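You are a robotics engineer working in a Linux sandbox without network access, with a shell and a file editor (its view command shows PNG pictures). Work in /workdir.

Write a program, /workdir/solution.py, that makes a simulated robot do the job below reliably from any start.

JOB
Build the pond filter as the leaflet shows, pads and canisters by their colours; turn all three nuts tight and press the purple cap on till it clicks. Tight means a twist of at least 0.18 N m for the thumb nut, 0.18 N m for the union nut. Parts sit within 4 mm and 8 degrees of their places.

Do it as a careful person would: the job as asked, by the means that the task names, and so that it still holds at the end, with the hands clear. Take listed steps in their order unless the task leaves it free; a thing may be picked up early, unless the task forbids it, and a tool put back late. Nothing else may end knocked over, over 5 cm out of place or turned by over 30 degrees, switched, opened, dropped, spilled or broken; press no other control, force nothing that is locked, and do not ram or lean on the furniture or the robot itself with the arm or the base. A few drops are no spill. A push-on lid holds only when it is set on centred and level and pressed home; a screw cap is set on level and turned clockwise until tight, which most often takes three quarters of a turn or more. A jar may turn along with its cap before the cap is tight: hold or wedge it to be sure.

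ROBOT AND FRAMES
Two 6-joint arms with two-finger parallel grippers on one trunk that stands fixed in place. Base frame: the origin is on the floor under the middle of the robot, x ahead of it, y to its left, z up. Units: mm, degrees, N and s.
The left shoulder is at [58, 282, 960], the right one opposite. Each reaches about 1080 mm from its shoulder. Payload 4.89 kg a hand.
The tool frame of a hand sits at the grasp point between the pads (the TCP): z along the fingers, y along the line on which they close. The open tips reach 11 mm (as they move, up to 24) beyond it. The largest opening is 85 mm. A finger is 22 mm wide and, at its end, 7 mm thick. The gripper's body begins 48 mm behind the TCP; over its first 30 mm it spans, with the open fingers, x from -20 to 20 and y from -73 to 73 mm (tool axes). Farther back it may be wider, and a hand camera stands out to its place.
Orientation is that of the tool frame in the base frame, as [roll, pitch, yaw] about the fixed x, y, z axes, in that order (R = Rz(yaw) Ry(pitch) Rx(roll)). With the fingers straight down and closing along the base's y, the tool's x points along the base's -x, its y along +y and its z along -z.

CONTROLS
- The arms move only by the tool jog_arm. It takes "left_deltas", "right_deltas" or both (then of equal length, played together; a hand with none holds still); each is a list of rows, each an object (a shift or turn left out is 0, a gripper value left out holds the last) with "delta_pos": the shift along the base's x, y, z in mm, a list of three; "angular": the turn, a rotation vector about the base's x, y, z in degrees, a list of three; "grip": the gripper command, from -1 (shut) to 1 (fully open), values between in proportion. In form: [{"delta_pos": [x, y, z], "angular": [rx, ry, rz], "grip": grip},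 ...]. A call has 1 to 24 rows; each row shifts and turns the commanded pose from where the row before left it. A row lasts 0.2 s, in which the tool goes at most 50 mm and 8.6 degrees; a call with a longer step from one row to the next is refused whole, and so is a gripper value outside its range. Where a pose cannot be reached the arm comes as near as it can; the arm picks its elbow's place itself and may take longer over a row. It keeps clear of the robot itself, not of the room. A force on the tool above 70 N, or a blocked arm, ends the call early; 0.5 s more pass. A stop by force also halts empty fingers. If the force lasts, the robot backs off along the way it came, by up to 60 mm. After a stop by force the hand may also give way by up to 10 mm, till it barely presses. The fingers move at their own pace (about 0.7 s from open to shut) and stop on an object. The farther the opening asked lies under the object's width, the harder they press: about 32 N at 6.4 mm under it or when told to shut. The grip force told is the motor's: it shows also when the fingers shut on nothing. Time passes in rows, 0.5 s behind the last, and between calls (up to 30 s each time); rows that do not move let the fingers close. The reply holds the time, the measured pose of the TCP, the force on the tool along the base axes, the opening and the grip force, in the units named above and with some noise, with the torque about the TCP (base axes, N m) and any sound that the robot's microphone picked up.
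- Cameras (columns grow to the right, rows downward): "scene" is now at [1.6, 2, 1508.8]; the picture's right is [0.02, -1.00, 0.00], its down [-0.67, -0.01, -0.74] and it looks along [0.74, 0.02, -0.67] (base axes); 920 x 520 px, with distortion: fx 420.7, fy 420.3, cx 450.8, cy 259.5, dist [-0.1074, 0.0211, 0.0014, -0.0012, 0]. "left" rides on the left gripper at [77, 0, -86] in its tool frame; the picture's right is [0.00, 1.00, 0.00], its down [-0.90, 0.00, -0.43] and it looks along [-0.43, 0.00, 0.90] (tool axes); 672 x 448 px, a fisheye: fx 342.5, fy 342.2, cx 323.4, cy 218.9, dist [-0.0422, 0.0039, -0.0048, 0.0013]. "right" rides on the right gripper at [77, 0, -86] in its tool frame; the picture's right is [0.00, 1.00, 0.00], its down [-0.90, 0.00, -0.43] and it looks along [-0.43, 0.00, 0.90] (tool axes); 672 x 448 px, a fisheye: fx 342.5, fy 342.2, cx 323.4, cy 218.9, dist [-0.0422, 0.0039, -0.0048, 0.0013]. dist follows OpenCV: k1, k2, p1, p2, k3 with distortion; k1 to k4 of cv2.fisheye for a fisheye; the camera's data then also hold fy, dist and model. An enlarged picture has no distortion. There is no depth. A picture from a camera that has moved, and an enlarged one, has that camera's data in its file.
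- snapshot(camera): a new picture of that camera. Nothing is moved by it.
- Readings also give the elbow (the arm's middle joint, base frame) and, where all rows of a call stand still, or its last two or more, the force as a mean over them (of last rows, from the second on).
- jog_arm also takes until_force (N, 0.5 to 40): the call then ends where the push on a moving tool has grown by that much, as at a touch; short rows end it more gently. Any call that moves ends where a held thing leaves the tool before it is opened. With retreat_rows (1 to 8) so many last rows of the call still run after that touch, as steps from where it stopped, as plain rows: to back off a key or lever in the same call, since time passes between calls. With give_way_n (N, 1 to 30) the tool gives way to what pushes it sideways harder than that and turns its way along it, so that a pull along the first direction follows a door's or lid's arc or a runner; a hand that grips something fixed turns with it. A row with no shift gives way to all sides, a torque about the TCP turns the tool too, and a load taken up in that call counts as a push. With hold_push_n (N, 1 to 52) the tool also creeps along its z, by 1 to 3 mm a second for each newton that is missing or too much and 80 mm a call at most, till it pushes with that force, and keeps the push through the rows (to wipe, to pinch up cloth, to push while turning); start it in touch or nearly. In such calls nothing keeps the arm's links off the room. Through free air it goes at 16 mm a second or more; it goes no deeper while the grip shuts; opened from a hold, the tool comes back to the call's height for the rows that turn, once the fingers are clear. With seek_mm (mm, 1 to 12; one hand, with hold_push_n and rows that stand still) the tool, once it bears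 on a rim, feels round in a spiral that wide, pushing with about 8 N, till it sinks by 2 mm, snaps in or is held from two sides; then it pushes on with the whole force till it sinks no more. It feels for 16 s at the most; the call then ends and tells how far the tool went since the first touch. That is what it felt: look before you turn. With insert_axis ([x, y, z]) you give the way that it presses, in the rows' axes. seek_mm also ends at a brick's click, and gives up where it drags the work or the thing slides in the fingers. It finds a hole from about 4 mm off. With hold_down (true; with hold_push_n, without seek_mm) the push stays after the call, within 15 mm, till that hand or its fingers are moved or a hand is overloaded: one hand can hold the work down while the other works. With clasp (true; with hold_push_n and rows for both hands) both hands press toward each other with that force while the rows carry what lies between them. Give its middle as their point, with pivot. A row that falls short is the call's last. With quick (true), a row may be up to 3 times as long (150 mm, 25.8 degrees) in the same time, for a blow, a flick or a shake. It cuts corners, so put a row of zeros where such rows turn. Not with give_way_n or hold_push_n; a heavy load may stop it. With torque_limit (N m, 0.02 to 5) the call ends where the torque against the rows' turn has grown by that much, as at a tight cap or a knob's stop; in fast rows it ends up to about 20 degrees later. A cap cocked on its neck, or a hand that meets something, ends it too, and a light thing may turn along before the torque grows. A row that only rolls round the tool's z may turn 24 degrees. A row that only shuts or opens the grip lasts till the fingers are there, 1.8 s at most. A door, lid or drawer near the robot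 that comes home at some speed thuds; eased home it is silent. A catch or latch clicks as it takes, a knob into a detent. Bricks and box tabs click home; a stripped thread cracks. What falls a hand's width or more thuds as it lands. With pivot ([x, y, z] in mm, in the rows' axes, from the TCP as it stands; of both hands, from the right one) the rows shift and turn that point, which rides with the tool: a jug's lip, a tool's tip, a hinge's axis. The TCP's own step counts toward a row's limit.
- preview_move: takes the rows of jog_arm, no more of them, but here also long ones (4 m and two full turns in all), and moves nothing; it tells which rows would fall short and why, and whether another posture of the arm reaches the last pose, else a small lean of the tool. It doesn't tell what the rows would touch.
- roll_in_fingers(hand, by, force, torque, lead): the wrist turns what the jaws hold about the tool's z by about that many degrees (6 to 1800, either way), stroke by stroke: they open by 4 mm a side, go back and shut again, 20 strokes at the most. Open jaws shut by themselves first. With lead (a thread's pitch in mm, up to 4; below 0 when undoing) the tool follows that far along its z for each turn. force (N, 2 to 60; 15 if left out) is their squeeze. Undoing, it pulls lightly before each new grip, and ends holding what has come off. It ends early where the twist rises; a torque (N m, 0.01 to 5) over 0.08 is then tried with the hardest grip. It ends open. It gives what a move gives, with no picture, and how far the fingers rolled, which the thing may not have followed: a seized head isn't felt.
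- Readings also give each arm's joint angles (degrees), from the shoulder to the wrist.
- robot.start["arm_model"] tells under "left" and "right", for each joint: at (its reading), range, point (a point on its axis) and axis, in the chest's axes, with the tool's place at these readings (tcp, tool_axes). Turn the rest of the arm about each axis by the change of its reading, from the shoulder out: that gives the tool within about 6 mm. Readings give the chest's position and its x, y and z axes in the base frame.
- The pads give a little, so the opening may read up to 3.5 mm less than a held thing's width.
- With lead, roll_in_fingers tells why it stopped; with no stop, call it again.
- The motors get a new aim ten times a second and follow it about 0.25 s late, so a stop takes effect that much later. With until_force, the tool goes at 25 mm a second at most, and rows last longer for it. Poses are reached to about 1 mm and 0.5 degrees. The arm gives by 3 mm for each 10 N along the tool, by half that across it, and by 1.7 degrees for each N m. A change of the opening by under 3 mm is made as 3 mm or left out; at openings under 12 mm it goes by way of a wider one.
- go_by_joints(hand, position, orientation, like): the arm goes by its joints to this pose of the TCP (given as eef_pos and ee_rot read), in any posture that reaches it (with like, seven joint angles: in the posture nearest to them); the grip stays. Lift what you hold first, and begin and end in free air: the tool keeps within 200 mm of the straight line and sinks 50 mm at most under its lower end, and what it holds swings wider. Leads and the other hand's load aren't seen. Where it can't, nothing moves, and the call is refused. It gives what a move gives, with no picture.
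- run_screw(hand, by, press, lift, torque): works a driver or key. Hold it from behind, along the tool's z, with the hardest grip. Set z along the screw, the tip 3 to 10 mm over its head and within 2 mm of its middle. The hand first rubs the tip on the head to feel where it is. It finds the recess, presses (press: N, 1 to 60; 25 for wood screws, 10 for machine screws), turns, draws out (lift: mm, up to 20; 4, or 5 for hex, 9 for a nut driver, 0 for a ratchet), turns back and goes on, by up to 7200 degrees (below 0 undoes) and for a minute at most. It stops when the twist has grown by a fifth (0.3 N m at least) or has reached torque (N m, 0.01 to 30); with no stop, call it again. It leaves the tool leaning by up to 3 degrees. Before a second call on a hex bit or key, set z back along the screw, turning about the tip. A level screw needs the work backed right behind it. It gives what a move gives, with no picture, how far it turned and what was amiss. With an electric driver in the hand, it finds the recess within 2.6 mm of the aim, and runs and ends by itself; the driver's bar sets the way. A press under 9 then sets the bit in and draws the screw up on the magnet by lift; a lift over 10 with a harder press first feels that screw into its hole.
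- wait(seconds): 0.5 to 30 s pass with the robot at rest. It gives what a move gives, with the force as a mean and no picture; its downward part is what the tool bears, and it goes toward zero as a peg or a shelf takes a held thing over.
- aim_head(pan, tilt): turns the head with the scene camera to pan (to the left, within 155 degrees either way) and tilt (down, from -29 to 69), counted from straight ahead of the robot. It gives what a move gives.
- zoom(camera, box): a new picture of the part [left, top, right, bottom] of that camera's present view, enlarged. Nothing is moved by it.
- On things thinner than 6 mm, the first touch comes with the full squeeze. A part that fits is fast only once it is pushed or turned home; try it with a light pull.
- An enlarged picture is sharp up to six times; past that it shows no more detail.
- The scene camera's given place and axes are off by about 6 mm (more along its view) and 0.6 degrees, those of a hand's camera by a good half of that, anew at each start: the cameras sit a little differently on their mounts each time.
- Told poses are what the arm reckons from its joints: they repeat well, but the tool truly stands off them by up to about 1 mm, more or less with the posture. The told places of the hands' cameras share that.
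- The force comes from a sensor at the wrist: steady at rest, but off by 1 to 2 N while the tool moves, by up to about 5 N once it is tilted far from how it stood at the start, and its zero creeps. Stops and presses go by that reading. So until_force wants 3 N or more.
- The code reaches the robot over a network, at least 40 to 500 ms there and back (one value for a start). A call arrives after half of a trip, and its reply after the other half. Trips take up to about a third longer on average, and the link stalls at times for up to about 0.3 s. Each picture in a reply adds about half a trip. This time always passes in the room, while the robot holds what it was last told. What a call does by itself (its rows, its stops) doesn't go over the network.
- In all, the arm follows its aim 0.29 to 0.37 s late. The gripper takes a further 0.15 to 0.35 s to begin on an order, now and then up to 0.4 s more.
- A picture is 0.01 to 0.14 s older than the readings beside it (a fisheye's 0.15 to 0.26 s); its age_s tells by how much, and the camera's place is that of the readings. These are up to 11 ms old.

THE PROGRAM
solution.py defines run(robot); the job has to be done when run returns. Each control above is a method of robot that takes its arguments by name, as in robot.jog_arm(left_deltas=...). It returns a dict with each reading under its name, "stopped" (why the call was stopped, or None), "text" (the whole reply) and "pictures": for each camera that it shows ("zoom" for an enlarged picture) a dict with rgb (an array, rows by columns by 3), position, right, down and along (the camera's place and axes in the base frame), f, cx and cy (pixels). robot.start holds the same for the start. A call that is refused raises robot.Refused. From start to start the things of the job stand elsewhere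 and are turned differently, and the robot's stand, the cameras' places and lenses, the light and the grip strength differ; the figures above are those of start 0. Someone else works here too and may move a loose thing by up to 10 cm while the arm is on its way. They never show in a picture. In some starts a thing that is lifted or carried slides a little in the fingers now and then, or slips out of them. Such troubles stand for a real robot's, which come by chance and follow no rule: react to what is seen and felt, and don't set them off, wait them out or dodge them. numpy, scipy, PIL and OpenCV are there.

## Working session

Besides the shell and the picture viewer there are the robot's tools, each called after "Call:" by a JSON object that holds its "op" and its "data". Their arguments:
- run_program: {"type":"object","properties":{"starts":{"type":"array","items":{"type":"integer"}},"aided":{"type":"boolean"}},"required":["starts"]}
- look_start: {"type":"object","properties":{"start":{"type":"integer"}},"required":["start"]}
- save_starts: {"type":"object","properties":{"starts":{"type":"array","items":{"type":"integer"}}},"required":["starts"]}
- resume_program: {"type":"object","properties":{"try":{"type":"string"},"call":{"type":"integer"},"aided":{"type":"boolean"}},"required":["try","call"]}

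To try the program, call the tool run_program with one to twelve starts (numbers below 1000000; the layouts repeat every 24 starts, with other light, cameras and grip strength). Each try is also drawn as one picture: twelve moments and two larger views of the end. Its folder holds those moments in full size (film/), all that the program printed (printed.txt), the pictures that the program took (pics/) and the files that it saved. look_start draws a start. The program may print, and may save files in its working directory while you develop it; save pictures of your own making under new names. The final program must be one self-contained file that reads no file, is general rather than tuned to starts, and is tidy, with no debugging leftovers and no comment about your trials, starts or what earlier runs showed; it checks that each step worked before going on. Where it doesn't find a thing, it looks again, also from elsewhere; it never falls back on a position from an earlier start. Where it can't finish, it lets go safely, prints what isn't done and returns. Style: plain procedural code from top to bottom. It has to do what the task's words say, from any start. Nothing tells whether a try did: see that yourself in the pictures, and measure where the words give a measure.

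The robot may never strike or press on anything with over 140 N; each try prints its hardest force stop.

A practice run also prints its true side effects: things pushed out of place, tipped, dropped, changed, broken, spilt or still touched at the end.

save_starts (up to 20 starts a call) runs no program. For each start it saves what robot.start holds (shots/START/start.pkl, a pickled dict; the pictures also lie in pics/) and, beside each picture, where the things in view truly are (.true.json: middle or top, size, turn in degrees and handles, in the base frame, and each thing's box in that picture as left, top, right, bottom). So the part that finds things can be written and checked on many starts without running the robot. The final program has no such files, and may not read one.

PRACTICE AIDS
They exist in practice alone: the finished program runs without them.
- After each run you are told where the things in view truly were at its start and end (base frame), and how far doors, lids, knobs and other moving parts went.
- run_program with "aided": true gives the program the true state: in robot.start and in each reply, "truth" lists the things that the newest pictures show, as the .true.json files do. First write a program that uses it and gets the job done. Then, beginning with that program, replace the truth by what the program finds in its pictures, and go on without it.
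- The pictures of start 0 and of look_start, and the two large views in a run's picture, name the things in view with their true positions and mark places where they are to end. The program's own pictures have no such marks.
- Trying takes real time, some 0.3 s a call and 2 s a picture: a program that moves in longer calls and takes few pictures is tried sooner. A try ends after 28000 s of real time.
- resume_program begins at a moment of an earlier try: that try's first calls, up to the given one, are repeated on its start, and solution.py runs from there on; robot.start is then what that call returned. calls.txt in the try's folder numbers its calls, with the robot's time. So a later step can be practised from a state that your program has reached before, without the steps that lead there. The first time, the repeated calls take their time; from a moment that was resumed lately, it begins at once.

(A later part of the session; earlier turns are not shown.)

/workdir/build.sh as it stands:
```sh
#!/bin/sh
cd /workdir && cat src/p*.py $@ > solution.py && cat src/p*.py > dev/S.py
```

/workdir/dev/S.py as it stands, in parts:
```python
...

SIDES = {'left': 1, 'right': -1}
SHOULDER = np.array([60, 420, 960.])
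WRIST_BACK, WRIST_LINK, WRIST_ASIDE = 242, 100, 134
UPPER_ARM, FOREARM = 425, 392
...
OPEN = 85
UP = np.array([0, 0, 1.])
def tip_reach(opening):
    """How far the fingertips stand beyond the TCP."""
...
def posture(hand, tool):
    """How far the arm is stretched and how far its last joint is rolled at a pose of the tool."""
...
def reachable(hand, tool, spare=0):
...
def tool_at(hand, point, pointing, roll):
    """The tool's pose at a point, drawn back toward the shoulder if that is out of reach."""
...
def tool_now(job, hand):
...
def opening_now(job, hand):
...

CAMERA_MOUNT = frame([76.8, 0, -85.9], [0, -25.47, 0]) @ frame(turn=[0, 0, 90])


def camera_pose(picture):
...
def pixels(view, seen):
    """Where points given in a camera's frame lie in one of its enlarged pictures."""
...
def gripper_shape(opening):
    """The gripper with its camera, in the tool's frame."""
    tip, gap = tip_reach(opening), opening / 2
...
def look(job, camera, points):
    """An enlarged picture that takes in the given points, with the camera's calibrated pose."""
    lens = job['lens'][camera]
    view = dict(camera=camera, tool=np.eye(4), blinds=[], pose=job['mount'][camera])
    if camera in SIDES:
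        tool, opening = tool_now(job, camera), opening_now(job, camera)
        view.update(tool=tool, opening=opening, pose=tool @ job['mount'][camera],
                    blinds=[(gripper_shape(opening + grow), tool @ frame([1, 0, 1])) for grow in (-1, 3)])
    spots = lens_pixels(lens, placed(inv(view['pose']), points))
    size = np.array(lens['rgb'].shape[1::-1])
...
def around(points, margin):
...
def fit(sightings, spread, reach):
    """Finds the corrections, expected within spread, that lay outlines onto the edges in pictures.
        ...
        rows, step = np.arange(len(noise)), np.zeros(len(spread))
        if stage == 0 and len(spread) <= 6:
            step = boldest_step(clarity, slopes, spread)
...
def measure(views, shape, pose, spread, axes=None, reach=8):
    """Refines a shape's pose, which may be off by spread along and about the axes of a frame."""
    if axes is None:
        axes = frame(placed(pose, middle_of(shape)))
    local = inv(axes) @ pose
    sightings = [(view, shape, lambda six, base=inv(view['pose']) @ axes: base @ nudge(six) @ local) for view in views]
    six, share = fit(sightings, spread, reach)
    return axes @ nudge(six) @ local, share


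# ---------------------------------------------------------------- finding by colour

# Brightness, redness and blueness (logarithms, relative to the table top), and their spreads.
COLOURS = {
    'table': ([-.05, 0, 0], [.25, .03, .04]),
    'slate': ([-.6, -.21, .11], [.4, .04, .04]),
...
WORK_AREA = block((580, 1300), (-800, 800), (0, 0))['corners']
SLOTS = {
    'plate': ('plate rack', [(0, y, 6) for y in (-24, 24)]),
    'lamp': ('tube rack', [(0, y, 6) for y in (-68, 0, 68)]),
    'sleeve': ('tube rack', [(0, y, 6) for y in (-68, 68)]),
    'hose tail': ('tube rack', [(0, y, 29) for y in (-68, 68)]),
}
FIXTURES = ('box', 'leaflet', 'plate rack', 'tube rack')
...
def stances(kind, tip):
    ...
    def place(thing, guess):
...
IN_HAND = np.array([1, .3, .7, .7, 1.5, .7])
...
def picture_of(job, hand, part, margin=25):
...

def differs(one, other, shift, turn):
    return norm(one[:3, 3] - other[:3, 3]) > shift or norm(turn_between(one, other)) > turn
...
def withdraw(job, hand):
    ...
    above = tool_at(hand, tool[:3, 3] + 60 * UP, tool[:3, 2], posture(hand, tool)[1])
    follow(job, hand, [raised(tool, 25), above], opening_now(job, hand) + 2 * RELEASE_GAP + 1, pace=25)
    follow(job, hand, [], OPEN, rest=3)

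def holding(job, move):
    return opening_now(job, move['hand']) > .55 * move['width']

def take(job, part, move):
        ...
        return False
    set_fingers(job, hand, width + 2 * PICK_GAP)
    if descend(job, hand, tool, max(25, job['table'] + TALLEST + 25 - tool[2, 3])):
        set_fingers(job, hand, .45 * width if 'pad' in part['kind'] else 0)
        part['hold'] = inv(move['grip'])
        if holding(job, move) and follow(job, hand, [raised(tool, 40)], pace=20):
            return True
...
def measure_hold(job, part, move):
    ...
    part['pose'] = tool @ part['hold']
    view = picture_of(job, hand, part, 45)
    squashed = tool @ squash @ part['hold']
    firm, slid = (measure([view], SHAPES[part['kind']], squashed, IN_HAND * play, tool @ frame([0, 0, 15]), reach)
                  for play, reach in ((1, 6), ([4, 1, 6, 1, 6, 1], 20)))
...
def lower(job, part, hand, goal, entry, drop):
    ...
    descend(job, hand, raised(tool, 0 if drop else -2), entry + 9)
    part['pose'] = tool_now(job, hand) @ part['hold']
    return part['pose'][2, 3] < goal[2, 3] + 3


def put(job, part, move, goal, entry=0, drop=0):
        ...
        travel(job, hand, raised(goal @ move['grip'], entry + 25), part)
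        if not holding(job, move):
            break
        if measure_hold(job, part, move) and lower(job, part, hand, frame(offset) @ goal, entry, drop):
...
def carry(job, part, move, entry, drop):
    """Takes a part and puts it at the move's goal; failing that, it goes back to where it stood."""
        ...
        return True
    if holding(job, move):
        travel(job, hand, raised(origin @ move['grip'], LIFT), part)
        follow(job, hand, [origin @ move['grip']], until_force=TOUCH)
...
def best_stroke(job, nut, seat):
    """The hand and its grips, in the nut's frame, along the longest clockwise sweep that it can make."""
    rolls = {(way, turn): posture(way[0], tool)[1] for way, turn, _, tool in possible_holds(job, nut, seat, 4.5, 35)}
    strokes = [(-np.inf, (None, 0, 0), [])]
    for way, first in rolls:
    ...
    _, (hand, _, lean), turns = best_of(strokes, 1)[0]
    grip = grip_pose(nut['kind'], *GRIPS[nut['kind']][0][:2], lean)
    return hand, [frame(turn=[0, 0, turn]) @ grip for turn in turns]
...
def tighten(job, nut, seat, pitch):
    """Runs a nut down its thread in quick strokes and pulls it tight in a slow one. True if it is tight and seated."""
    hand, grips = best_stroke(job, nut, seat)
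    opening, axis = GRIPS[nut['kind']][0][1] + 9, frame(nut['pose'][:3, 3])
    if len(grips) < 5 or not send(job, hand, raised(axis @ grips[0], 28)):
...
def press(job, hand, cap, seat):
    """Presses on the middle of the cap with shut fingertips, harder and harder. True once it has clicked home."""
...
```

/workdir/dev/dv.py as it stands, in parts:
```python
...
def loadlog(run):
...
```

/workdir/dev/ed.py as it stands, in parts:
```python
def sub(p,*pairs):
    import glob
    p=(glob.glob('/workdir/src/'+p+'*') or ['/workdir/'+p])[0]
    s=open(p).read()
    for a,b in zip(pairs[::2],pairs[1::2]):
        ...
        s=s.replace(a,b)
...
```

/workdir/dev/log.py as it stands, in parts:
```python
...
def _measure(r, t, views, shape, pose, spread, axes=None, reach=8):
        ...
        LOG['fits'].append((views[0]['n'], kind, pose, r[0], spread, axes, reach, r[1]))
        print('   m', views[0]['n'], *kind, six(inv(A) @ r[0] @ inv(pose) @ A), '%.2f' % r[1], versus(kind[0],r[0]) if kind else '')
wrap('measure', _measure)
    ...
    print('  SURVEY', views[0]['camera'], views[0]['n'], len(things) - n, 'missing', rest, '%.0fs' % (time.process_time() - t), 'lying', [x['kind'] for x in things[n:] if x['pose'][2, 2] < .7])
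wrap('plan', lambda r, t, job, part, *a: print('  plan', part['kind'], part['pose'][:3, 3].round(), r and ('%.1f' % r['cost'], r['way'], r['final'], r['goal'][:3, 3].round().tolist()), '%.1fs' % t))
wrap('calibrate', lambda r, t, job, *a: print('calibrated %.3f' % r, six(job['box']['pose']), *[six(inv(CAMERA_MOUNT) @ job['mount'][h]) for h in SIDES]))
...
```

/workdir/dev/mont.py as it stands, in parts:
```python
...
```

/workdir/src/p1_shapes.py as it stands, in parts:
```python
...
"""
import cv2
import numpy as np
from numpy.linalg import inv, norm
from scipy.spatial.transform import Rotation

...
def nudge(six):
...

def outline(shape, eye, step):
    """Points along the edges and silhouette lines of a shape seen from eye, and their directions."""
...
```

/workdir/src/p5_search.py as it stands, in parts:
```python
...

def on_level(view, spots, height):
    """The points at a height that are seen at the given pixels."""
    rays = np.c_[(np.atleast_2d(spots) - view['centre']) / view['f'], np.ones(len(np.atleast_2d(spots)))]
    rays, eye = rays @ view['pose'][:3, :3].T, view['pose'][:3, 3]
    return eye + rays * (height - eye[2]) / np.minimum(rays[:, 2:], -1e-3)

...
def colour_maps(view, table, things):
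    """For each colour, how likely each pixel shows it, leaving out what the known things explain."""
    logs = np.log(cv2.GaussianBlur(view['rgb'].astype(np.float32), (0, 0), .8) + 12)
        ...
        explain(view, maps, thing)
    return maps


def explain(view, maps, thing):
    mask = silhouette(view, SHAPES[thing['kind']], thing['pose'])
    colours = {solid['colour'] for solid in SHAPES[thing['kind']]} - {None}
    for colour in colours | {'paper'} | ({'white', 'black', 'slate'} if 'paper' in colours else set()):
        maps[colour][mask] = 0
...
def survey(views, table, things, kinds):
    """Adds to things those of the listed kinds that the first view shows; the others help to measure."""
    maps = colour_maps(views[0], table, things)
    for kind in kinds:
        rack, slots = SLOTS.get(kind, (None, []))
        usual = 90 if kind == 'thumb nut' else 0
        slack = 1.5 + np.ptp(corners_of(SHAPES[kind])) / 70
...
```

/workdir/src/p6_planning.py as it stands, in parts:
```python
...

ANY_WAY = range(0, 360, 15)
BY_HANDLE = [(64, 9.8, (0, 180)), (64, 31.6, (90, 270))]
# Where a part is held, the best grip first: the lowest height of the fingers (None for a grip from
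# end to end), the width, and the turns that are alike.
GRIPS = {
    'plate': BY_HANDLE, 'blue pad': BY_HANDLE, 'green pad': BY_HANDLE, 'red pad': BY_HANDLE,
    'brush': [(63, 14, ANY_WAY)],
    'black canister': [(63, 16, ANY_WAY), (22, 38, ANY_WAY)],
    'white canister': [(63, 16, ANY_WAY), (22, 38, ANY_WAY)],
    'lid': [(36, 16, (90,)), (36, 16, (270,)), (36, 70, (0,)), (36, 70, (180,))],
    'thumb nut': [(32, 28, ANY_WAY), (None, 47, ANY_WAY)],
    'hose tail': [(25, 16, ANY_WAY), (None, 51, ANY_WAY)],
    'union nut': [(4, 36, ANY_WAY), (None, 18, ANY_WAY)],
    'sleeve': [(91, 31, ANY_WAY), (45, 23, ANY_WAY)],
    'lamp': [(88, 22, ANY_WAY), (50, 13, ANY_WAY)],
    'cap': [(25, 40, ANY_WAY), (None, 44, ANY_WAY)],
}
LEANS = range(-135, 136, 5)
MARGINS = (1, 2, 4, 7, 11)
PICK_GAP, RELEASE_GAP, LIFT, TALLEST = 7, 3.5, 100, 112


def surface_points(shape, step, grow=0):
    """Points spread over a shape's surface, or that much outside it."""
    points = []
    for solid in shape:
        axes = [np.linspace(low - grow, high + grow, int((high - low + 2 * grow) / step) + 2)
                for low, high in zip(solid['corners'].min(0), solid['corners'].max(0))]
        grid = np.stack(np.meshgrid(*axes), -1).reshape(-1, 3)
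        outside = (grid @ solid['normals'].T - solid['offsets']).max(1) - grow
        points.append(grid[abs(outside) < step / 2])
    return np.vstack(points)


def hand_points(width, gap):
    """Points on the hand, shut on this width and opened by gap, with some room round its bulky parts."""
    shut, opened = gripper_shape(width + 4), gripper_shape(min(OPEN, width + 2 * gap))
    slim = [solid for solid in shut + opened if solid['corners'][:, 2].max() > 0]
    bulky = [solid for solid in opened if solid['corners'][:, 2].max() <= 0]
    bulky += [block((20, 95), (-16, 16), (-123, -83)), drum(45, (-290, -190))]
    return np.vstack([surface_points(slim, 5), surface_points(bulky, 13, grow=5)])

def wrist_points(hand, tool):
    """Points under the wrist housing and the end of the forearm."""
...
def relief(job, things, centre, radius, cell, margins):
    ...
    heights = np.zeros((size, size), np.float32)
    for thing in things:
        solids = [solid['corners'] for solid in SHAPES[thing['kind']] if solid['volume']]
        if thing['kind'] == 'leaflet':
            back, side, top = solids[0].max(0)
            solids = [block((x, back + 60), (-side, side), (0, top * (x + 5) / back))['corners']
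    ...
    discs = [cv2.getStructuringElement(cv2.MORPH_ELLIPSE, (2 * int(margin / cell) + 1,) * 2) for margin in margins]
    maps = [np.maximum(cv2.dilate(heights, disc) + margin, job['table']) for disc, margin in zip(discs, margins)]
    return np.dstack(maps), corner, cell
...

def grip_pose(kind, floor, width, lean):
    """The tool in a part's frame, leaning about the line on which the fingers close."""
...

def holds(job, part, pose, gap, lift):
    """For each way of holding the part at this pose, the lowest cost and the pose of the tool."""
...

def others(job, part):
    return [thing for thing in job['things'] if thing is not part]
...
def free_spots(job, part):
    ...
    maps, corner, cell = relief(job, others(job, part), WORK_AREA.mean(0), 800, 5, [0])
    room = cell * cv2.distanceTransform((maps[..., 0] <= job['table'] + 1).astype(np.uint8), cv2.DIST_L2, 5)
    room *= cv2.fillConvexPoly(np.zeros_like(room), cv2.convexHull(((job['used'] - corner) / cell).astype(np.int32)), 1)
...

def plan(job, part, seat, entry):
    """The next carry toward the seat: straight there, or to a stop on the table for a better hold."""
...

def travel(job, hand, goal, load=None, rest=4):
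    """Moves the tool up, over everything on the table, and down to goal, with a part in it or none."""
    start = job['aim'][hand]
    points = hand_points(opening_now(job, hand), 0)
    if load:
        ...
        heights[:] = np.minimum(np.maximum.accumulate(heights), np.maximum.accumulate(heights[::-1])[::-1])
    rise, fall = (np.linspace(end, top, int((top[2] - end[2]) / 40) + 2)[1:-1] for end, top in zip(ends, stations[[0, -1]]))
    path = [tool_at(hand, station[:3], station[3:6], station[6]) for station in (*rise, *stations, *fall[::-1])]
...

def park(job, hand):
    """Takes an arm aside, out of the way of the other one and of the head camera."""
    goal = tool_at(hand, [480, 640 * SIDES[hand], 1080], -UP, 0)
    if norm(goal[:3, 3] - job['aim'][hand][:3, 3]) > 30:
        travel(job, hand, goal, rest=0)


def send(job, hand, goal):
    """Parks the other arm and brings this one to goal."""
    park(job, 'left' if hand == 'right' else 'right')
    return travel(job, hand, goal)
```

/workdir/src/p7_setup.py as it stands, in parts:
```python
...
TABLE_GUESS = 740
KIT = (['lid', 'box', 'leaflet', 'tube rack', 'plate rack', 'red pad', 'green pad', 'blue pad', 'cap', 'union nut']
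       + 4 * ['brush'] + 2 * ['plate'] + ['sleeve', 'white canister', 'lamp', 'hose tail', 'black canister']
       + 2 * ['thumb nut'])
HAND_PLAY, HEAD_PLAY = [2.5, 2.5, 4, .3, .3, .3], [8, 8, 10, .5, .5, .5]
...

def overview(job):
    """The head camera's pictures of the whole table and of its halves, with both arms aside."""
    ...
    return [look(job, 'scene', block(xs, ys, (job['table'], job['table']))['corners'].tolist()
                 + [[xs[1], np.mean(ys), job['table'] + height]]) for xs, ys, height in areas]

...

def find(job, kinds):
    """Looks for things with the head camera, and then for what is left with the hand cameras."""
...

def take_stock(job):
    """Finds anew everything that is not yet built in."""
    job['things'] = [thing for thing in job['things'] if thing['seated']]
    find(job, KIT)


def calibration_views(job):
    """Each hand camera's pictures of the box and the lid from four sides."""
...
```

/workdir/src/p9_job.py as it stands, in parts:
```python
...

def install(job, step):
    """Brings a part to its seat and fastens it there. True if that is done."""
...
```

```bash
cd /workdir/dev && cp -r ../src /tmp/src_v1 && python - <<'EOF'
from ed import sub
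sub('p1',
'''def outline(shape, eye, step):''','''def surface_points(shape, step, grow=0):
    """Points spread over a shape's surface, or that much outside it."""
    points = []
    for solid in shape:
        axes = [np.linspace(low - grow, high + grow, int((high - low + 2 * grow) / step) + 2)
                for low, high in zip(solid['corners'].min(0), solid['corners'].max(0))]
        grid = np.stack(np.meshgrid(*axes), -1).reshape(-1, 3)
        points.append(grid[abs(outside([solid], grid) - grow) < step / 2])
    return np.vstack(points)


def outside(shape, points):
    """About how far outside a shape the points lie; below zero for those inside."""
    return np.min([(points @ solid['normals'].T - solid['offsets']).max(1) for solid in shape], 0)


def outline(shape, eye, step):''')
s=open('../src/p6_planning.py').read()
a=s.index('def surface_points'); b=s.index('def hand_points')
open('../src/p6_planning.py','w').write(s[:a]+s[b:])
sub('p3',
'''    view = dict(camera=camera, tool=np.eye(4), blinds=[], pose=job['mount'][camera])
    if camera in SIDES:
        tool, opening = tool_now(job, camera), opening_now(job, camera)
        view.update(tool=tool, opening=opening, pose=tool @ job['mount'][camera],
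                    blinds=[(gripper_shape(opening + grow), tool @ frame([1, 0, 1])) for grow in (-1, 3)])
''','''    tool, opening = (tool_now(job, camera), opening_now(job, camera)) if camera in SIDES else (np.eye(4), 0)
    view = dict(camera=camera, tool=tool, opening=opening, pose=tool @ job['mount'][camera], blinds=[
        (gripper_shape(opening_now(job, hand) + grow) + WRIST * (hand != camera), tool_now(job, hand) @ frame([1, 0, 1]))
        for hand in SIDES for grow in (-1, 3)])
''',
'''@ frame(turn=[0, 0, 90])
''','''@ frame(turn=[0, 0, 90])
WRIST = [block((20, 95), (-16, 16), (-123, -83)), drum(45, (-290, -190))]
''',
'''"""The gripper with its camera, in the tool's frame."""''','''"""The gripper without its camera and the wrist, in the tool's frame."""''')
sub('p4',
'''    """Refines a shape's pose, which may be off by spread along and about the axes of a frame."""
    if axes is None:
        axes = frame(placed(pose, middle_of(shape)))
    local = inv(axes) @ pose
    sightings = [(view, shape, lambda six, base=inv(view['pose']) @ axes: base @ nudge(six) @ local) for view in views]
    six, share = fit(sightings, spread, reach)
    return axes @ nudge(six) @ local, share''','''    """Refines a shape's pose, which may be off by spread along and about the axes of a frame.

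    Three more values in spread tell by how much the first view's own place may be off.
    """
    if axes is None:
        axes = frame(placed(pose, middle_of(shape)))
    local = inv(axes) @ pose

    def sighting(view):
        base, unsure = inv(view['pose']) @ axes, view is views[0] and len(spread) > 6
        return view, shape, lambda guess: base @ frame(guess[:3] - (guess[6:] if unsure else 0), guess[3:6]) @ local

    best, share = fit([sighting(view) for view in views], spread, reach)
    return axes @ nudge(best) @ local, share''',
"len(spread) <= 6","len(spread) <= 9")
sub('p5',
'''def on_level(view, spots, height):
    """The points at a height that are seen at the given pixels."""
    rays = np.c_[(np.atleast_2d(spots) - view['centre']) / view['f'], np.ones(len(np.atleast_2d(spots)))]
    rays, eye = rays @ view['pose'][:3, :3].T, view['pose'][:3, 3]
''','''def rays_through(view, spots):
    spots = np.atleast_2d(spots)
    return np.c_[(spots - view['centre']) / view['f'], np.ones(len(spots))] @ view['pose'][:3, :3].T


def on_level(view, spots, height):
    """The points at a height that are seen at the given pixels."""
    rays, eye = rays_through(view, spots), view['pose'][:3, 3]
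''',
'''how likely each pixel shows it, leaving out what the known things explain."""''','''how likely each pixel shows it."""''',
'''    for thing in things:
        explain(view, maps, thing)
    return maps
''','''    return maps


def colours_of(kind):
    return {solid['colour'] for solid in SHAPES[kind]} - {None}
''',
'''    mask = silhouette(view, SHAPES[thing['kind']], thing['pose'])
    colours = {solid['colour'] for solid in SHAPES[thing['kind']]} - {None}
''','''    """Takes a known thing out of the colour maps."""
    mask, colours = silhouette(view, SHAPES[thing['kind']], thing['pose']), colours_of(thing['kind'])
''',
'''    maps = colour_maps(views[0], table, things)
''','''    maps = colour_maps(views[0], table, things)
    for thing in things:
        explain(views[0], maps, thing)
''')
open('../src/p5_search.py','a').write('''

# ---------------------------------------------------------------- finding a part in any pose

CELL, CELLS = 4, np.array([100, 100, 48])


def halved(view):
    return dict(view, rgb=cv2.resize(view['rgb'], None, fx=.5, fy=.5, interpolation=cv2.INTER_AREA),
                f=view['f'] / 2, centre=(view['centre'] - .5) / 2)


def rendering(view, things):
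    """For each pixel, the depth and the colour of the nearest known thing or blind."""
    depth, colour = np.full(view['rgb'].shape[:2], np.inf), np.full(view['rgb'].shape[:2], 'table', 'U6')
    for shape, pose in among(view, things)['blinds']:
        eye = placed(inv(pose), view['pose'][:3, 3])
        for solid in shape:
            if solid['volume'] or solid['colour']:
                rows, columns = silhouette(view, [solid], pose).nonzero()
                slopes = rays_through(view, np.c_[columns, rows]) @ pose[:3, :3] @ solid['normals'].T + 1e-9
                crossing = (solid['offsets'] - solid['normals'] @ eye) / slopes
                enter, leave = np.where(slopes < 0, crossing, 0).max(1), np.where(slopes > 0, crossing, np.inf).min(1)
                hit = enter < np.minimum(leave, depth[rows, columns]) + .5
                depth[rows[hit], columns[hit]] = enter[hit]
                colour[rows[hit], columns[hit]] = solid['colour'] or 'paper'
    return depth, colour


def votes(view, table, things, kind):
    """For each pixel, how much it speaks for a further thing of this kind, and up to what depth."""
    maps, (depth, expected) = colour_maps(view, table, things), rendering(view, things)
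    colours = colours_of(kind)
    alike = cv2.dilate(np.isin(expected, [*colours, 'paper']).astype(np.uint8), np.ones((3, 3), np.uint8))
    return np.minimum(3 * sum(maps[colour] for colour in colours) - 1.5, 1 - .9 * alike), depth


def occupancy(views, table, things, kind, corner):
    """For each cell of a grid, how well the views agree that it is part of a thing of this kind."""
    points = corner + CELL * np.indices(CELLS).reshape(3, -1).T
    total, sights = np.zeros((2, len(points)))
    for view in map(halved, views):
        vote, depth = votes(view, table, things, kind)
        seen = placed(inv(view['pose']), points)
        spots = pixels(view, seen).round().astype(int)
        columns, rows = np.clip(spots, 0, np.array(vote.shape[::-1]) - 1).T
        visible = (columns == spots[:, 0]) & (rows == spots[:, 1]) & (seen[:, 2] < depth[rows, columns])
        total += visible * vote[rows, columns]
        sights += visible
    return np.clip((total - .6) / (sights + .6), -.5, 1).reshape(CELLS)


def free_poses(views, table, things, kind, place):
    """The likeliest poses near a place for a thing of this kind, which may lie or lean in any way."""
    shape, random = SHAPES[kind], np.random.default_rng(0)
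    corner = np.array([*(place[:2] - CELL * CELLS[:2] / 2), table - CELL])
    filled = occupancy(views, table, things, kind, corner)
    filled[..., 0] = -1
    filled, cells = ndimage.gaussian_filter(filled, .6), np.argwhere(filled > .3)
    if len(cells) < 30:
        return []
    body, shell, middle = surface_points(shape, 2), surface_points(shape, 3, grow=9), middle_of(shape)
    body, shell = (random.choice(points, 150) - middle for points in (body, shell[outside(shape, shell) > 6]))

    def merit(spots, turns):
        points = np.vstack([body, shell]) @ turns.as_matrix().transpose(0, 2, 1) + spots[:, None] - corner
        values = filled[tuple(np.clip(points / CELL + .5, 0, CELLS - 1).astype(int).T)]
        return values[:150].mean(0) - .4 * values[150:].mean(0)

    spots, turns = corner + CELL * random.choice(cells, 6000), Rotation.from_quat(random.normal(size=(6000, 4)))
    best = np.argsort(-merit(spots, turns))[:80]
    for size in np.geomspace(20, 1.5, 24):
        steps = random.normal(size=(len(best) * 40, 6)) * size
        steps[::40] = 0
        spots = spots[best.repeat(40)] + .35 * steps[:, :3]
        turns = Rotation.from_rotvec(steps[:, 3:], degrees=True) * turns[best.repeat(40)]
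        merits = merit(spots, turns)
        best = merits.reshape(-1, 40).argmax(1) + 40 * np.arange(len(best))
    poses = []
    for index in sorted(best[merits[best] > max(.2, .6 * merits.max())], key=lambda index: -merits[index]):
        pose = frame(spots[index], turns[index].as_rotvec(degrees=True)) @ frame(-middle)
        if all(outside(shape, placed(inv(other) @ pose, corners_of(shape))).max() > 5 for other in poses):
            poses.append(pose)
    return poses[:6]


def scour(views, table, things, kind, place):
    """The share and the pose of the best fit near a place for a thing of this kind."""
    shape, poses = SHAPES[kind], free_poses(views, table, things, kind, place)
    views, height = [among(view, things) for view in views], corners_of(shape)[:, 2].max()
    reverse = frame([0, 0, height], [180, 0, 0]) if is_round(kind) else frame(turn=[0, 0, 180])
    fits = [measure(views, shape, pose @ flip, [3, 3, 3, 6, 6, 6], reach=14)[::-1]
            for pose in poses for flip in (np.eye(4), reverse)]
    return best_of([(0, None)] + fits, 1)[0]
''')
sub('p1','from scipy.spatial','from scipy import ndimage\nfrom scipy.spatial')
EOF
cd ..; ./build.sh dev/log.py; cd dev; cat > k1.py <<'EOF'
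from dv import *
import collections
D=collections.defaultdict(list)
for s in (5,6,7,8,9,10,11,12):
    L=loadlog(f'023_start{s}'); v=L['views'][12]; th=L['views'][16]['things']; t0=time.time()
    maps=colour_maps(v,v['table'],th); depth,col=rendering(v,th)
    for t in th:
        d,_=rendering(dict(v,blinds=[]),[t]); own=(d<=depth+.5)&(d<1e9)
        D[t['kind']].append((sum(maps[c] for c in colours_of(t['kind']))[own].mean(),maps['table'][own].mean()))
for k,a in D.items(): a=np.array(a); print(k,np.sort(a[:,0])[:5],np.sort(a[:,1])[-4:])
print(time.time()-t0)
EOF
OPENBLAS_NUM_THREADS=1 python k1.py
```

```text
box [1.28 1.29 1.3  1.3  1.31] [0. 0. 0. 0.]
lid [0.99 0.99 0.99 0.99 0.99] [0. 0. 0. 0.]
leaflet [0.85 0.86 0.86 0.87 0.87] [0.01 0.01 0.01 0.01]
tube rack [0.89 0.92 0.94 0.94 0.95] [0.02 0.02 0.02 0.02]
plate rack [0.45 0.79 0.88 0.88 0.9 ] [0.02 0.02 0.02 0.02]
red pad [0.97 0.97 0.98 0.99 0.99] [0. 0. 0. 0.]
green pad [0.99 0.99 0.99 0.99 0.99] [0. 0. 0. 0.]
blue pad [0.97 0.97 0.97 0.97 0.98] [0. 0. 0. 0.]
cap [0.94 0.95 0.96 0.96 0.96] [0. 0. 0. 0.]
union nut [0.87 0.9  0.9  0.91 0.91] [0. 0. 0. 0.]
brush [0.73 0.74 0.75 0.76 0.76] [0.12 0.12 0.12 0.13]
plate [0.68 0.7  0.72 0.72 0.72] [0.05 0.06 0.07 0.09]
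sleeve [0.85 0.93 0.93 0.94 0.94] [0.02 0.02 0.03 0.14]
white canister [0.94 0.96 0.97 0.97 0.97] [0.01 0.02 0.02 0.02]
lamp [0.86 0.87 0.89 0.9  0.9 ] [0.02 0.02 0.02 0.04]
hose tail [0.79 0.8  0.9  0.93 0.94] [0.02 0.02 0.02 0.08]
black canister [0.87 0.9  0.9  0.91 0.91] [0.03 0.03 0.04 0.05]
thumb nut [0.79 0.8  0.8  0.8  0.82] [0.07 0.07 0.07 0.08]
0.40115809440612793
```

```bash
cd /workdir/dev && python - <<'EOF'
from ed import sub
sub('p1','import cv2\n','from functools import cache\n\nimport cv2\n')
sub('p2',"SIDES = {'left': 1, 'right': -1}\n","SIDES = {'left': 1, 'right': -1}\nOTHER = {'left': 'right', 'right': 'left'}\n")
s=open('../src/p6_planning.py').read()
def between(s,a,b,new):
    i=s.index(a); j=s.index(b,i) if b else len(s); return s[:i]+new+s[j:]
s=between(s,'ANY_WAY =','def wrist_points','''ANY_WAY = range(0, 360, 15)


def across(floor, width, turns=ANY_WAY, cost=0):
    """A grip across a part, with the fingers above the height floor. It is the same at all the turns."""
    return dict(floor=floor, width=width, turns=turns, cost=cost)


def lengthwise(width, turns=ANY_WAY, cost=4, aside=0):
    """A grip between a part's foot and its top."""
    return dict(floor=None, width=width, turns=turns, cost=cost, aside=aside)


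PAD_GRIPS = [across(64, 9.8, (0, 180)), across(64, 31.6, (90, 270), 25), across(25, 24, (0, 180), 10),
             lengthwise(60, (0, 180), 10, 36), lengthwise(60, (0, 180), 10, -36)]
CANISTER_GRIPS = [across(63, 16), across(22, 38, cost=4)]
GRIPS = {
    'plate': [across(64, 9.8, (0, 180)), across(64, 31.6, (90, 270), 3), across(25, 3, (0, 180), 20)],
    'blue pad': PAD_GRIPS, 'green pad': PAD_GRIPS, 'red pad': PAD_GRIPS,
    'brush': [across(63, 14), across(22, 31, cost=15)],
    'black canister': CANISTER_GRIPS, 'white canister': CANISTER_GRIPS,
    'lid': [across(36, 16, [90]), across(36, 16, [270]), across(36, 70, [0], 3), across(36, 70, [180], 3)],
    'thumb nut': [across(32, 28), lengthwise(47)],
    'hose tail': [across(25, 16), lengthwise(51)],
    'union nut': [across(4, 36), lengthwise(18)],
    'sleeve': [across(91, 31), across(45, 23, cost=4)],
    'lamp': [across(88, 22), across(50, 13, cost=4)],
    'cap': [across(25, 40), lengthwise(44)],
}
MARGINS = (1, 2, 4, 7, 11)
WIDE_GAP, NARROW_GAP, LIFT, TALLEST = 7, 3.5, 100, 112


@cache
def hand_points(opening):
    """Points on the hand, with some room round its bulky parts."""
    shape = gripper_shape(min(OPEN, opening)) + WRIST
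    slim = [solid for solid in shape if solid['corners'][:, 2].max() > 0]
    bulky = [solid for solid in shape if solid['corners'][:, 2].max() <= 0]
    return np.vstack([surface_points(slim, 5), surface_points(bulky, 13, grow=5)])


''')
s=s.replace("cv2.dilate(heights, disc) + margin, job['table'])","cv2.dilate(heights, disc) + margin, job['table'] + 1.5)").replace("<= job['table'] + 1)","<= job['table'] + 2)")
s=between(s,'def grip_pose','def holds','''@cache
def grip_poses(kind, index):
    """The tool in a part's frame, for each lean about the closing line at which the part leaves it room."""
    shape, grip, poses = SHAPES[kind], GRIPS[kind][index], {}
    for lean in range(-180, 180, 5):
        if grip['floor']:
            sink = 7 * max(np.cos(np.radians(lean)), 0) + 10 * abs(np.sin(np.radians(lean)))
            contact = frame([0, 0, min(grip['floor'] + sink, corners_of(shape)[:, 2].max() - 1)], [0, 180, 0])
        elif lean % 180 == 0 or not is_round(kind):
            contact = frame([grip['aside'], 0, grip['width'] / 2], [90 if abs(lean) < 90 else -90, 0, 0])
        else:
            continue
        tool = contact @ frame(turn=[0, lean, 0]) @ frame([0, 0, 7 - tip_reach(grip['width'])])
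        if outside(shape, placed(frame(turn=grip['turns'][0] * UP) @ tool, hand_points(grip['width'] + 2))).min() > 0:
            poses[lean] = tool
    return poses


def possible_holds(job, part, pose, gap, lift):
    """Yields each hold of the part at this pose that is in reach and clear of everything around.

    A hold is given as its way (hand, grip and lean), its turn, a cost and the pose of the tool.
    A part that doesn't stand may be held less deeply, as long as the fingers get past its middle.
    """
    kind = part['kind']
    ground = relief(job, others(job, part), pose[:3, 3], 420, 1.5, MARGINS)
    itself = relief(job, [dict(part, pose=pose)], pose[:3, 3], 170, .5, [0])
    for index, grip in enumerate(GRIPS[kind]):
        shut, opened = hand_points(grip['width'] + 2), hand_points(grip['width'] + 2 * gap)
        points = np.vstack([opened, shut[shut[:, 2] > -10]])
        turned = np.array([pose @ frame(turn=turn * UP) for turn in grip['turns']])
        for lean, local in grip_poses(kind, index).items():
            for turn, tool in zip(grip['turns'], turned @ local):
                if abs(tool[2, 1]) > .55 or tool[2, 2] > -.6:
                    continue
                hands = [hand for hand in SIDES if reachable(hand, tool, 8) and reachable(hand, raised(tool, lift), 4)]
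                if hands and pose[2, 2] < .9:
                    depth = placed(tool, [0, 0, tip_reach(grip['width']) - 7])[2] - placed(tool, shut)[:, 2].min()
                    tool = raised(tool, np.clip(intrusion(ground, placed(tool, points))[0] + .01, 0, depth - 2))
                if not hands or intrusion(itself, placed(tool, opened))[0] > 0:
                    continue
                depths = intrusion(ground, placed(tool, points))
                for hand in hands:
                    clear = np.maximum(depths, intrusion(ground, wrist_points(hand, tool))) <= 0
                    if clear[0]:
                        stretch, roll = posture(hand, raised(tool, lift))
                        cost = (20 / MARGINS[clear.sum() - 1] + (angle(tool[:3, 2], -UP) / 20) ** 2 + (roll / 120) ** 4
                                + max(0, stretch - 785) / 10 + (tool[2, 1] / .06) ** 2 + grip['cost'])
                        yield (hand, index, lean), turn, cost, tool


''')
s=between(s,'def holds','def others','''def holds(job, part, pose, gaps=(WIDE_GAP,), lift=LIFT):
    """For each way of holding the part at this pose: the lowest cost, the tool's pose and the fingers' gap."""
    found = [(way, (cost + 15 * rank, tool, gap)) for rank, gap in enumerate(gaps)
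             for way, _, cost, tool in possible_holds(job, part, pose, gap, lift)]
    return dict(sorted(found, key=lambda hold: -hold[1][0]))


''')
s=between(s,'def plan(','def travel','''def stops(job, part, attitudes):
    """The poses of a part at the free spots in each of these attitudes, with its holds there."""
    shape = SHAPES[part['kind']]
    centred = [frame([*-placed(pose, middle_of(shape))[:2], -placed(pose, corners_of(shape))[:, 2].min()]) @ pose
               for pose in attitudes]
    return [(spot @ pose, holds(job, part, spot @ pose)) for spot in free_spots(job, part) for pose in centred]


def best_carry(part, start, goals):
    """The cheapest carry to one of the goals, each given with its holds and the cost that is left from there."""
    routes = [(*cheapest(start, there), rest, pose, there) for rest, pose, there in goals]
    cost, way, rest, goal, there = min(routes + [(np.inf, None, 0, None, None)], key=lambda route: route[0] + route[2])
    if cost + rest == np.inf:
        return None
    grip = inv(part['pose']) @ start[way][1]
    return dict(part=part, cost=cost + rest, way=way, hand=way[0], grip=grip, gap=start[way][2], final=rest == 0,
                width=GRIPS[part['kind']][way[1]]['width'], goal=np.c_[(there[way][1] @ inv(grip))[:, :3], goal[:, 3]])


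def plan(job, part, seat, entry):
    """The next carry toward the seat: straight there, or to a stop on the table for a better hold."""
    kind = part['kind']
    start = holds(job, part, part['pose'], (WIDE_GAP, NARROW_GAP))
    goals = [(0, seat, holds(job, part, seat, [NARROW_GAP], entry + 25))]
    upright = [] if kind in SLOTS else stances(kind, 0)[::3]
    lying = stances(kind, 90)[::3] if part['pose'][2, 2] < .9 else upright
    for attitudes in (upright, lying, lying):
        move = best_carry(part, start, goals)
        if not start or move and move['cost'] < 40:
            break
        goals += [(15 + min(rest + cheapest(there, later)[0] for rest, _, later in goals), pose, there)
                  for pose, there in stops(job, part, attitudes)]
    return best_carry(part, start, goals)


def plan_aside(job, part):
    """A carry that takes a part that can't be used as it lies, or else a neighbour in its way, to a free spot."""
    def distance(thing):
        return norm(thing['pose'][:3, 3] - part['pose'][:3, 3])

    near = [thing for thing in others(job, part) if not thing['seated'] and distance(thing) < 170
            and thing['kind'] in GRIPS and thing['kind'] not in SLOTS]
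    for thing in [part] + sorted(near, key=distance):
        attitudes = [frame(turn=turn * UP) @ thing['pose'] for turn in range(0, 360, 60)]
        move = best_carry(thing, holds(job, thing, thing['pose'], (WIDE_GAP, NARROW_GAP)),
                          [(1, *stop) for stop in stops(job, thing, attitudes)])
        if move:
            return move
    return None


''')
s=s.replace("def travel(job, hand, goal, load=None, rest=4):","def travel(job, hand, goal, load=None, rest=4, land=True):")
s=s.replace("hand_points(opening_now(job, hand), 0)","hand_points(opening_now(job, hand))")
s=s.replace("""    rise, fall = (np""","""    if not land:
        goal, ends[1] = raised(goal, stations[-1, 2] - goal[2, 3]), stations[-1]
    rise, fall = (np""")
s=between(s,'def park',None,'''def park(job, hand):
    """Takes an arm out of the way of the other one and of the head camera, to where its camera sees the box."""
    side = SIDES[hand]
    goal = tool_at(hand, [560, 530 * side, 1170], [.5, -.8 * side, -1], 90 * side)
    if norm(goal[:3, 3] - job['aim'][hand][:3, 3]) > 30:
        travel(job, hand, goal, rest=0)


def send(job, hand, goal, land=True):
    """Parks the other arm and brings this one to goal, or only as low over it as is sure to be clear."""
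    park(job, OTHER[hand])
    return travel(job, hand, goal, land=land)
''')
open('../src/p6_planning.py','w').write(s)

s=open('../src/p7_setup.py').read()
s=between(s,'def find(','def calibration_views','''def close_views(job, place):
    """A hand camera's pictures of a place from the left, from above, from the front and from the right."""
    hand, views = 'left' if place[1] > 0 else 'right', []
    for ahead, aside in ((.15, -.65), (0, 0), (.65, 0), (.15, .65)):
        pointings = [unit(np.array([more, aside, -1])) for more in np.arange(ahead, 1.3, .05)]
        tools = [tool_at(hand, place - 190 * pointing, pointing, 0) for pointing in pointings]
        if send(job, hand, next((tool for tool in tools if reachable(hand, tool, 15)), tools[-1]), land=False):
            views.append(look(job, hand, around(place, 160)))
    return views


def places_to_look(job, kind, near):
    """Yields places all over the table, first those where the head camera sees a thing's colour unexplained."""
    view = overview(job, 1)[0]
    vote, _ = votes(view, job['table'], job['things'], kind)
    hints = on_level(view, np.argwhere(ndimage.binary_erosion(vote > .5))[:, ::-1], job['table'] + 30)
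    places = np.array([[x, y, job['table'] + 30] for x in range(620, 1061, 40) for y in range(-560, 721, 40)])
    worth = np.array([np.exp(-((hints - place) ** 2).sum(1) / 2500).sum() + 60 / (1 + norm(place - near) / 200)
                      for place in places])
    while worth.max() > 0:
        yield places[worth.argmax()]
        worth[norm(places - places[worth.argmax()], axis=1) < 150] = 0


def hunt(job, kind, near):
    """Looks for a thing with the hand cameras, from place to place until it is found."""
    for place in places_to_look(job, kind, near):
        views, count = close_views(job, place), len(job['things'])
        share, pose = scour(views, job['table'], job['things'], kind, place) if kind in GRIPS else (0, None)
        if share > .55:
            job['things'].append(dict(kind=kind, pose=pose, seated=False))
        elif views and kind in FIXTURES + ('lid',):
            survey(views, job['table'], job['things'], [kind])
        if len(job['things']) > count:
            return


def find(job, kinds):
    """Looks for things with the head camera, and then for what is left with the hand cameras."""
    survey(overview(job), job['table'], job['things'], missing(job, kinds))
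    for kind in missing(job, kinds):
        hunt(job, kind, WORK_AREA.mean(0))


def take_stock(job, lost):
    """Finds anew these parts and every other loose thing that the head camera doesn't see in its place."""
    view = overview(job, 1)[0]
    bare = colour_maps(view, job['table'], job['things'])['table']
    covered = rendering(view, job['things'])[1] != 'table'
    gone = [thing for thing in job['things'] if any(thing is part for part in lost) or not thing['seated']
            and bare[covered & silhouette(view, SHAPES[thing['kind']], thing['pose'])].mean() > .2]
    for thing in gone:
        job['things'] = others(job, thing)
    last_seen = {thing['kind']: thing['pose'][:3, 3] for thing in gone}
    for kind in missing(job, KIT):
        hunt(job, kind, last_seen.get(kind, job['box']['pose'][:3, 3]))


''')
s=s.replace("def overview(job):","def overview(job, count=3):").replace("for xs, ys, height in areas]","for xs, ys, height in areas[:count]]").replace("    take_stock(job)\n","    find(job, KIT)\n")
s=s.replace("""KIT = (['lid', 'box', 'leaflet', 'tube rack', 'plate rack', 'red pad', 'green pad', 'blue pad', 'cap', 'union nut']
       + 4 * ['brush'] + 2 * ['plate'] + ['sleeve', 'white canister', 'lamp', 'hose tail', 'black canister']
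       + 2 * ['thumb nut'])""","""KIT = (['lid', 'box', 'leaflet', 'red pad', 'green pad', 'blue pad', 'cap', 'union nut'] + 4 * ['brush']
       + ['tube rack', 'plate rack', 'plate', 'plate', 'white canister', 'lamp', 'sleeve', 'hose tail', 'black canister']
       + 2 * ['thumb nut'])""")
open('../src/p7_setup.py','w').write(s)

sub('p8',
'def differs(','''def side_view(job, hand, part):
    """The parked hand's picture of a part at the box, with the camera's aim set right on the box or its lid."""
    base = next((lid for lid in known(job, 'lid') if lid['seated']), job['box'])
    points = np.vstack([placed(thing['pose'], corners_of(SHAPES[thing['kind']])) for thing in (base, part)])
    view = look(job, OTHER[hand], around(points, 10))
    seen, _ = measure([among(view, others(job, base))], SHAPES[base['kind']], base['pose'], [1, 1, 2, .15, .15, .2],
                      view['pose'], reach=10)
    return among(dict(view, pose=base['pose'] @ inv(seen) @ view['pose']), others(job, part))


def differs(''',
'2 * RELEASE_GAP + 1','2 * NARROW_GAP + 1',
'''def holding(job, move):
    return opening_now(job, move['hand']) > .55 * move['width']''','''def holding(job, hand):
    return opening_now(job, hand) > 1.5 and job['reading'][hand + '_grip_force'] > 2''',
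'''        take_stock(job)
        return False
    tool = part''','''        take_stock(job, [part])
        return False
    tool = part''',
"width + 2 * PICK_GAP","width + 2 * move['gap']",
".45 * width if 'pad'",".75 * width - 3 if 'pad'",
"if holding(job, move) and follow","if holding(job, hand) and follow",
'''    take_stock(job)
    return False


def measure_hold''','''    take_stock(job, [part])
    return False


def measure_hold''',
"    view = picture_of(job, hand, part, 45)\n","    views = [picture_of(job, hand, part, 45), side_view(job, hand, part)]\n",
"measure([view], SHAPES[part['kind']], squashed, IN_HAND * play,","measure(views, SHAPES[part['kind']], squashed, [*IN_HAND * play, .5, .5, .5],",
'''        if not holding(job, move):
            break''','''        part['pose'] = tool_now(job, hand) @ part['hold']
        if not holding(job, hand):
            break''',
'''    if holding(job, move):
        travel''','''    if holding(job, hand):
        part['pose'] = origin
        travel''',
'''    take_stock(job)
    return False


def inspect''','''    take_stock(job, [part])
    return False


def inspect''',
"for way, turn, _, tool in possible_holds(job, nut, seat, 4.5, 35)}","for way, turn, _, tool in possible_holds(job, nut, seat, 4.5, 35)\n             if way[1] == 0}",
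"grip = grip_pose(nut['kind'], *GRIPS[nut['kind']][0][:2], lean)","grip = grip_poses(nut['kind'], 0)[lean]",
"GRIPS[nut['kind']][0][1] + 9","GRIPS[nut['kind']][0]['width'] + 9",
)
s=open('../src/p9_job.py').read()
s=between(s,'def install','def run','''def spares(job, kind):
    return [part for part in known(job, kind) if not part['seated']]


def next_carry(job, step, goal):
    """The best carry for a step. A part that has fallen into the box or onto it comes before the others."""
    parts = spares(job, step['kind'])
    strays = [part for part in parts if (abs(inv(job['box']['pose']) @ part['pose'])[:2, 3] < (64, 157)).all()]
    moves = [plan(job, part, goal, step['entry']) for part in strays or parts]
    return min(filter(None, moves), key=lambda move: move['cost'], default=None), strays or parts


def install(job, step):
    """Brings a part to its seat and fastens it there. True if that is done."""
    seat = known(job, step['on'])[0]['pose'] @ frame(step['at'])
    rest, looked = raised(seat, step['proud']), False
    for _ in range(14):
        move, parts = next_carry(job, step, raised(rest, step['drop']))
        if not move and not looked:
            take_stock(job, parts)
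            looked = True
            continue
        move, looked = move or parts and plan_aside(job, parts[0]), False
        if not move:
            return False
        part, hand, job['heard'] = move['part'], move['hand'], ''
        if carry(job, part, move, step['entry'], step['drop']) and move['final'] and inspect(job, hand, part, rest):
            part['seated'] = True
            if step['pitch']:
                return tighten(job, part, seat, step['pitch'])
            return not step['proud'] or press(job, hand, part, seat)
    return False


''')
open('../src/p9_job.py','w').write(s)
sub('dev/log.py',
"wrap('plan', ","""_scour = scour
def scour(views, table, things, kind, place):
    LOG['depth'] += 1; t = time.process_time(); r=_scour(views, table, things, kind, place); LOG['depth'] -= 1
    LOG['truth']=sum((LOG['views'][v['n']]['truth'] for v in views),[])
    LOG.setdefault('scours',[]).append(([v['n'] for v in views],kind,place,r))
    print('  SCOUR', views and views[0]['n'], kind, place[:2].round(), '%.2f'%r[0], *([centre(kind,r[1]).round(), 't%.0f'%angle(r[1][:3,2],UP), versus(kind,r[1])] if r[0] else []), '%.0fs' % (time.process_time() - t)); return r
wrap('plan_aside', lambda r, t, job, part: print('  ASIDE', r and (r['part']['kind'], r['way'], r['goal'][:3, 3].round().tolist())))
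wrap('plan', """,
"        print('   m', views[0]['n'],","        print('   m' if len(spread)!=6 or spread[3]!=.15 else '   m side', views[0]['n'],",
)
open('drop.py','w').write('''

DROP=dict(armed=False,rng=None,done=set())
_travel=travel; _call2=call
def travel(job,hand,goal,load=None,**k):
    if DROP['rng'] is None: DROP['rng']=np.random.default_rng(int(job['lens']['scene']['f']*1000)+SEED)
    if load and job['done'] not in DROP['done']:
        DROP['done'].add(job['done']); DROP['armed']=DROP['rng'].random()<CHANCE[job['done']]
    return _travel(job,hand,goal,load,**k)
def call(job,control,**k):
    if DROP['armed'] and control=='jog_arm':
        DROP['armed']=False; key=[a for a in k if 'deltas' in a][0]; rows=[dict(r) for r in k[key]]; i=int(DROP['rng'].integers(0,max(1,len(rows)-6))); w=opening_now(job,key[:-7])
        rows[i]['grip']=min(1,2*(w+10)/85-1); print('  DROP at row',i,'of',len(rows),'call',LOG['calls'])
        r=_call2(job,control,**{key:rows}); _call2(job,control,**{key:[{'grip':-1}]}); job['aim'][key[:-7]]=tool_now(job,key[:-7]); return dict(r,stopped='dropped')
    return _call2(job,control,**k)
''')
EOF
cd ..; echo "SEED=0;CHANCE=[.45]*19" > /tmp/ch.py; ./build.sh dev/log.py /tmp/ch.py dev/drop.py; cd dev; export OPENBLAS_NUM_THREADS=1; python g7.py 1 60 > /tmp/a.txt & python g7.py 2 60 > /tmp/b.txt; wait; cat /tmp/a.txt /tmp/b.txt
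```

```text
['023_start9', 'job63.pkl'] plate 90 [896. 618. 741.] [ 0.82 -0.56  0.06]  NONE 0s
['023_start6', 'job50.pkl'] plate 90 [919. 564. 741.] [0.98 0.16 0.06]  NONE 0s
['023_start8', 'job41.pkl'] plate 90 [960. 575. 741.] [0.23 0.97 0.06]  NONE 0s
['023_start10', 'job152.pkl'] plate 90 [1179. -568.  741.] [ 0.55 -0.84  0.06]  NONE 0s
['022_start2', 'job30.pkl'] plate 90 [873. 499. 741.] [-0.8   0.59  0.06]  NONE 1s
['022_start5', 'job188.pkl'] thumb nut 90 [1139. -393.  752.] [ 0.32 -0.95  0.05]  NONE 0s
Counter({1: 34, 2: 20, 0: 6}) 228.11788392066956
['023_start5', 'job30.pkl'] plate 90 [929. 527. 741.] [-0.07  1.    0.06]  NONE 1s
['022_start1', 'job56.pkl'] blue pad 90 [958. 368. 752.] [-0.44 -0.9   0.  ]  NONE 1s
['022_start2', 'job380.pkl'] cap 180 [ 720. -274.  783.] [ 0. -0. -1.]  NONE 7s
['023_start9', 'job32.pkl'] plate 90 [ 998. -272.  741.] [ 0.84 -0.54  0.06]  NONE 0s
['023_start11', 'job30.pkl'] plate 90 [1040.  485.  741.] [ 0.99 -0.08  0.06]  NONE 0s
['023_start10', 'job152.pkl'] plate 90 [1161. -649.  741.] [-0.5  -0.86  0.06]  NONE 0s
['022_start1', 'job30.pkl'] plate 90 [1020.  409.  741.] [ 0.89 -0.44  0.06]  NONE 0s
['023_start7', 'job30.pkl'] plate 90 [934. 508. 741.] [0.13 0.99 0.06]  NONE 1s
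['023_start5', 'job274.pkl'] thumb nut 90 [1098. -420.  752.] [ 0.95 -0.32  0.05]  NONE 0s
Counter({1: 32, 2: 19, 0: 9}) 187.9723937511444
```

```bash
cd /workdir; wc -l src/*.py solution.py
cd dev; export OPENBLAS_NUM_THREADS=1; python - <<'EOF'
from dv import *
for k in GRIPS:
    print(k,[(min(map(abs,grip_poses(k,i)),default=None),max(map(abs,grip_poses(k,i)),default=None),len(grip_poses(k,i))) for i in range(len(GRIPS[k]))])
job=pickle.load(open('/workdir/runs/022_start2/job380.pkl','rb')); p=known(job,'cap')[0]; p['pose']=frame([720,-274,job['table']])@resting('cap',180)
print(sorted(holds(job,p,p['pose'])))
print([sorted({w[1:] for w in h}) for _,h in stops(job,p,stances('cap',90)[:1])][0])
EOF
```

```text
   218 src/p1_shapes.py
   100 src/p2_arms.py
    63 src/p3_pictures.py
   111 src/p4_edges.py
   290 src/p5_search.py
   253 src/p6_planning.py
   182 src/p7_setup.py
   225 src/p8_handling.py
    80 src/p9_job.py
  1614 solution.py
  3136 total
plate [(0, 80, 33), (0, 120, 49), (90, 180, 21)]
blue pad [(0, 75, 31), (0, 100, 41), (180, 180, 1), (0, 180, 49), (0, 180, 49)]
green pad [(0, 75, 31), (0, 100, 41), (180, 180, 1), (0, 180, 49), (0, 180, 49)]
red pad [(0, 75, 31), (0, 100, 41), (180, 180, 1), (0, 180, 49), (0, 180, 49)]
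brush [(0, 115, 47), (25, 180, 57)]
black canister [(0, 100, 41), (25, 180, 55)]
white canister [(0, 100, 41), (25, 180, 55)]
lid [(0, 30, 13), (0, 30, 13), (0, 75, 31), (0, 75, 31)]
thumb nut [(0, 135, 55), (0, 180, 2)]
hose tail [(0, 125, 51), (0, 180, 2)]
union nut [(0, 180, 72), (0, 180, 2)]
sleeve [(0, 140, 57), (55, 125, 30)]
lamp [(0, 145, 59), (60, 130, 30)]
cap [(0, 180, 50), (0, 180, 2)]
[('right', 0, -180)]
[(0, -120), (0, -115), (0, -110), (0, -105), (0, -100), (0, -95), (0, -90), (0, -85), (0, -80), (0, -75), (0, -70), (0, -65), (0, -60), (0, -55), (0, -50), (0, -45), (0, -40), (0, 40), (0, 45), (0, 50), (0, 55), (0, 60), (0, 65), (0, 70), (0, 75), (0, 80), (0, 85), (0, 90), (0, 95), (0, 100), (0, 105), (0, 110), (0, 115), (0, 120), (1, -180), (1, 0)]
```

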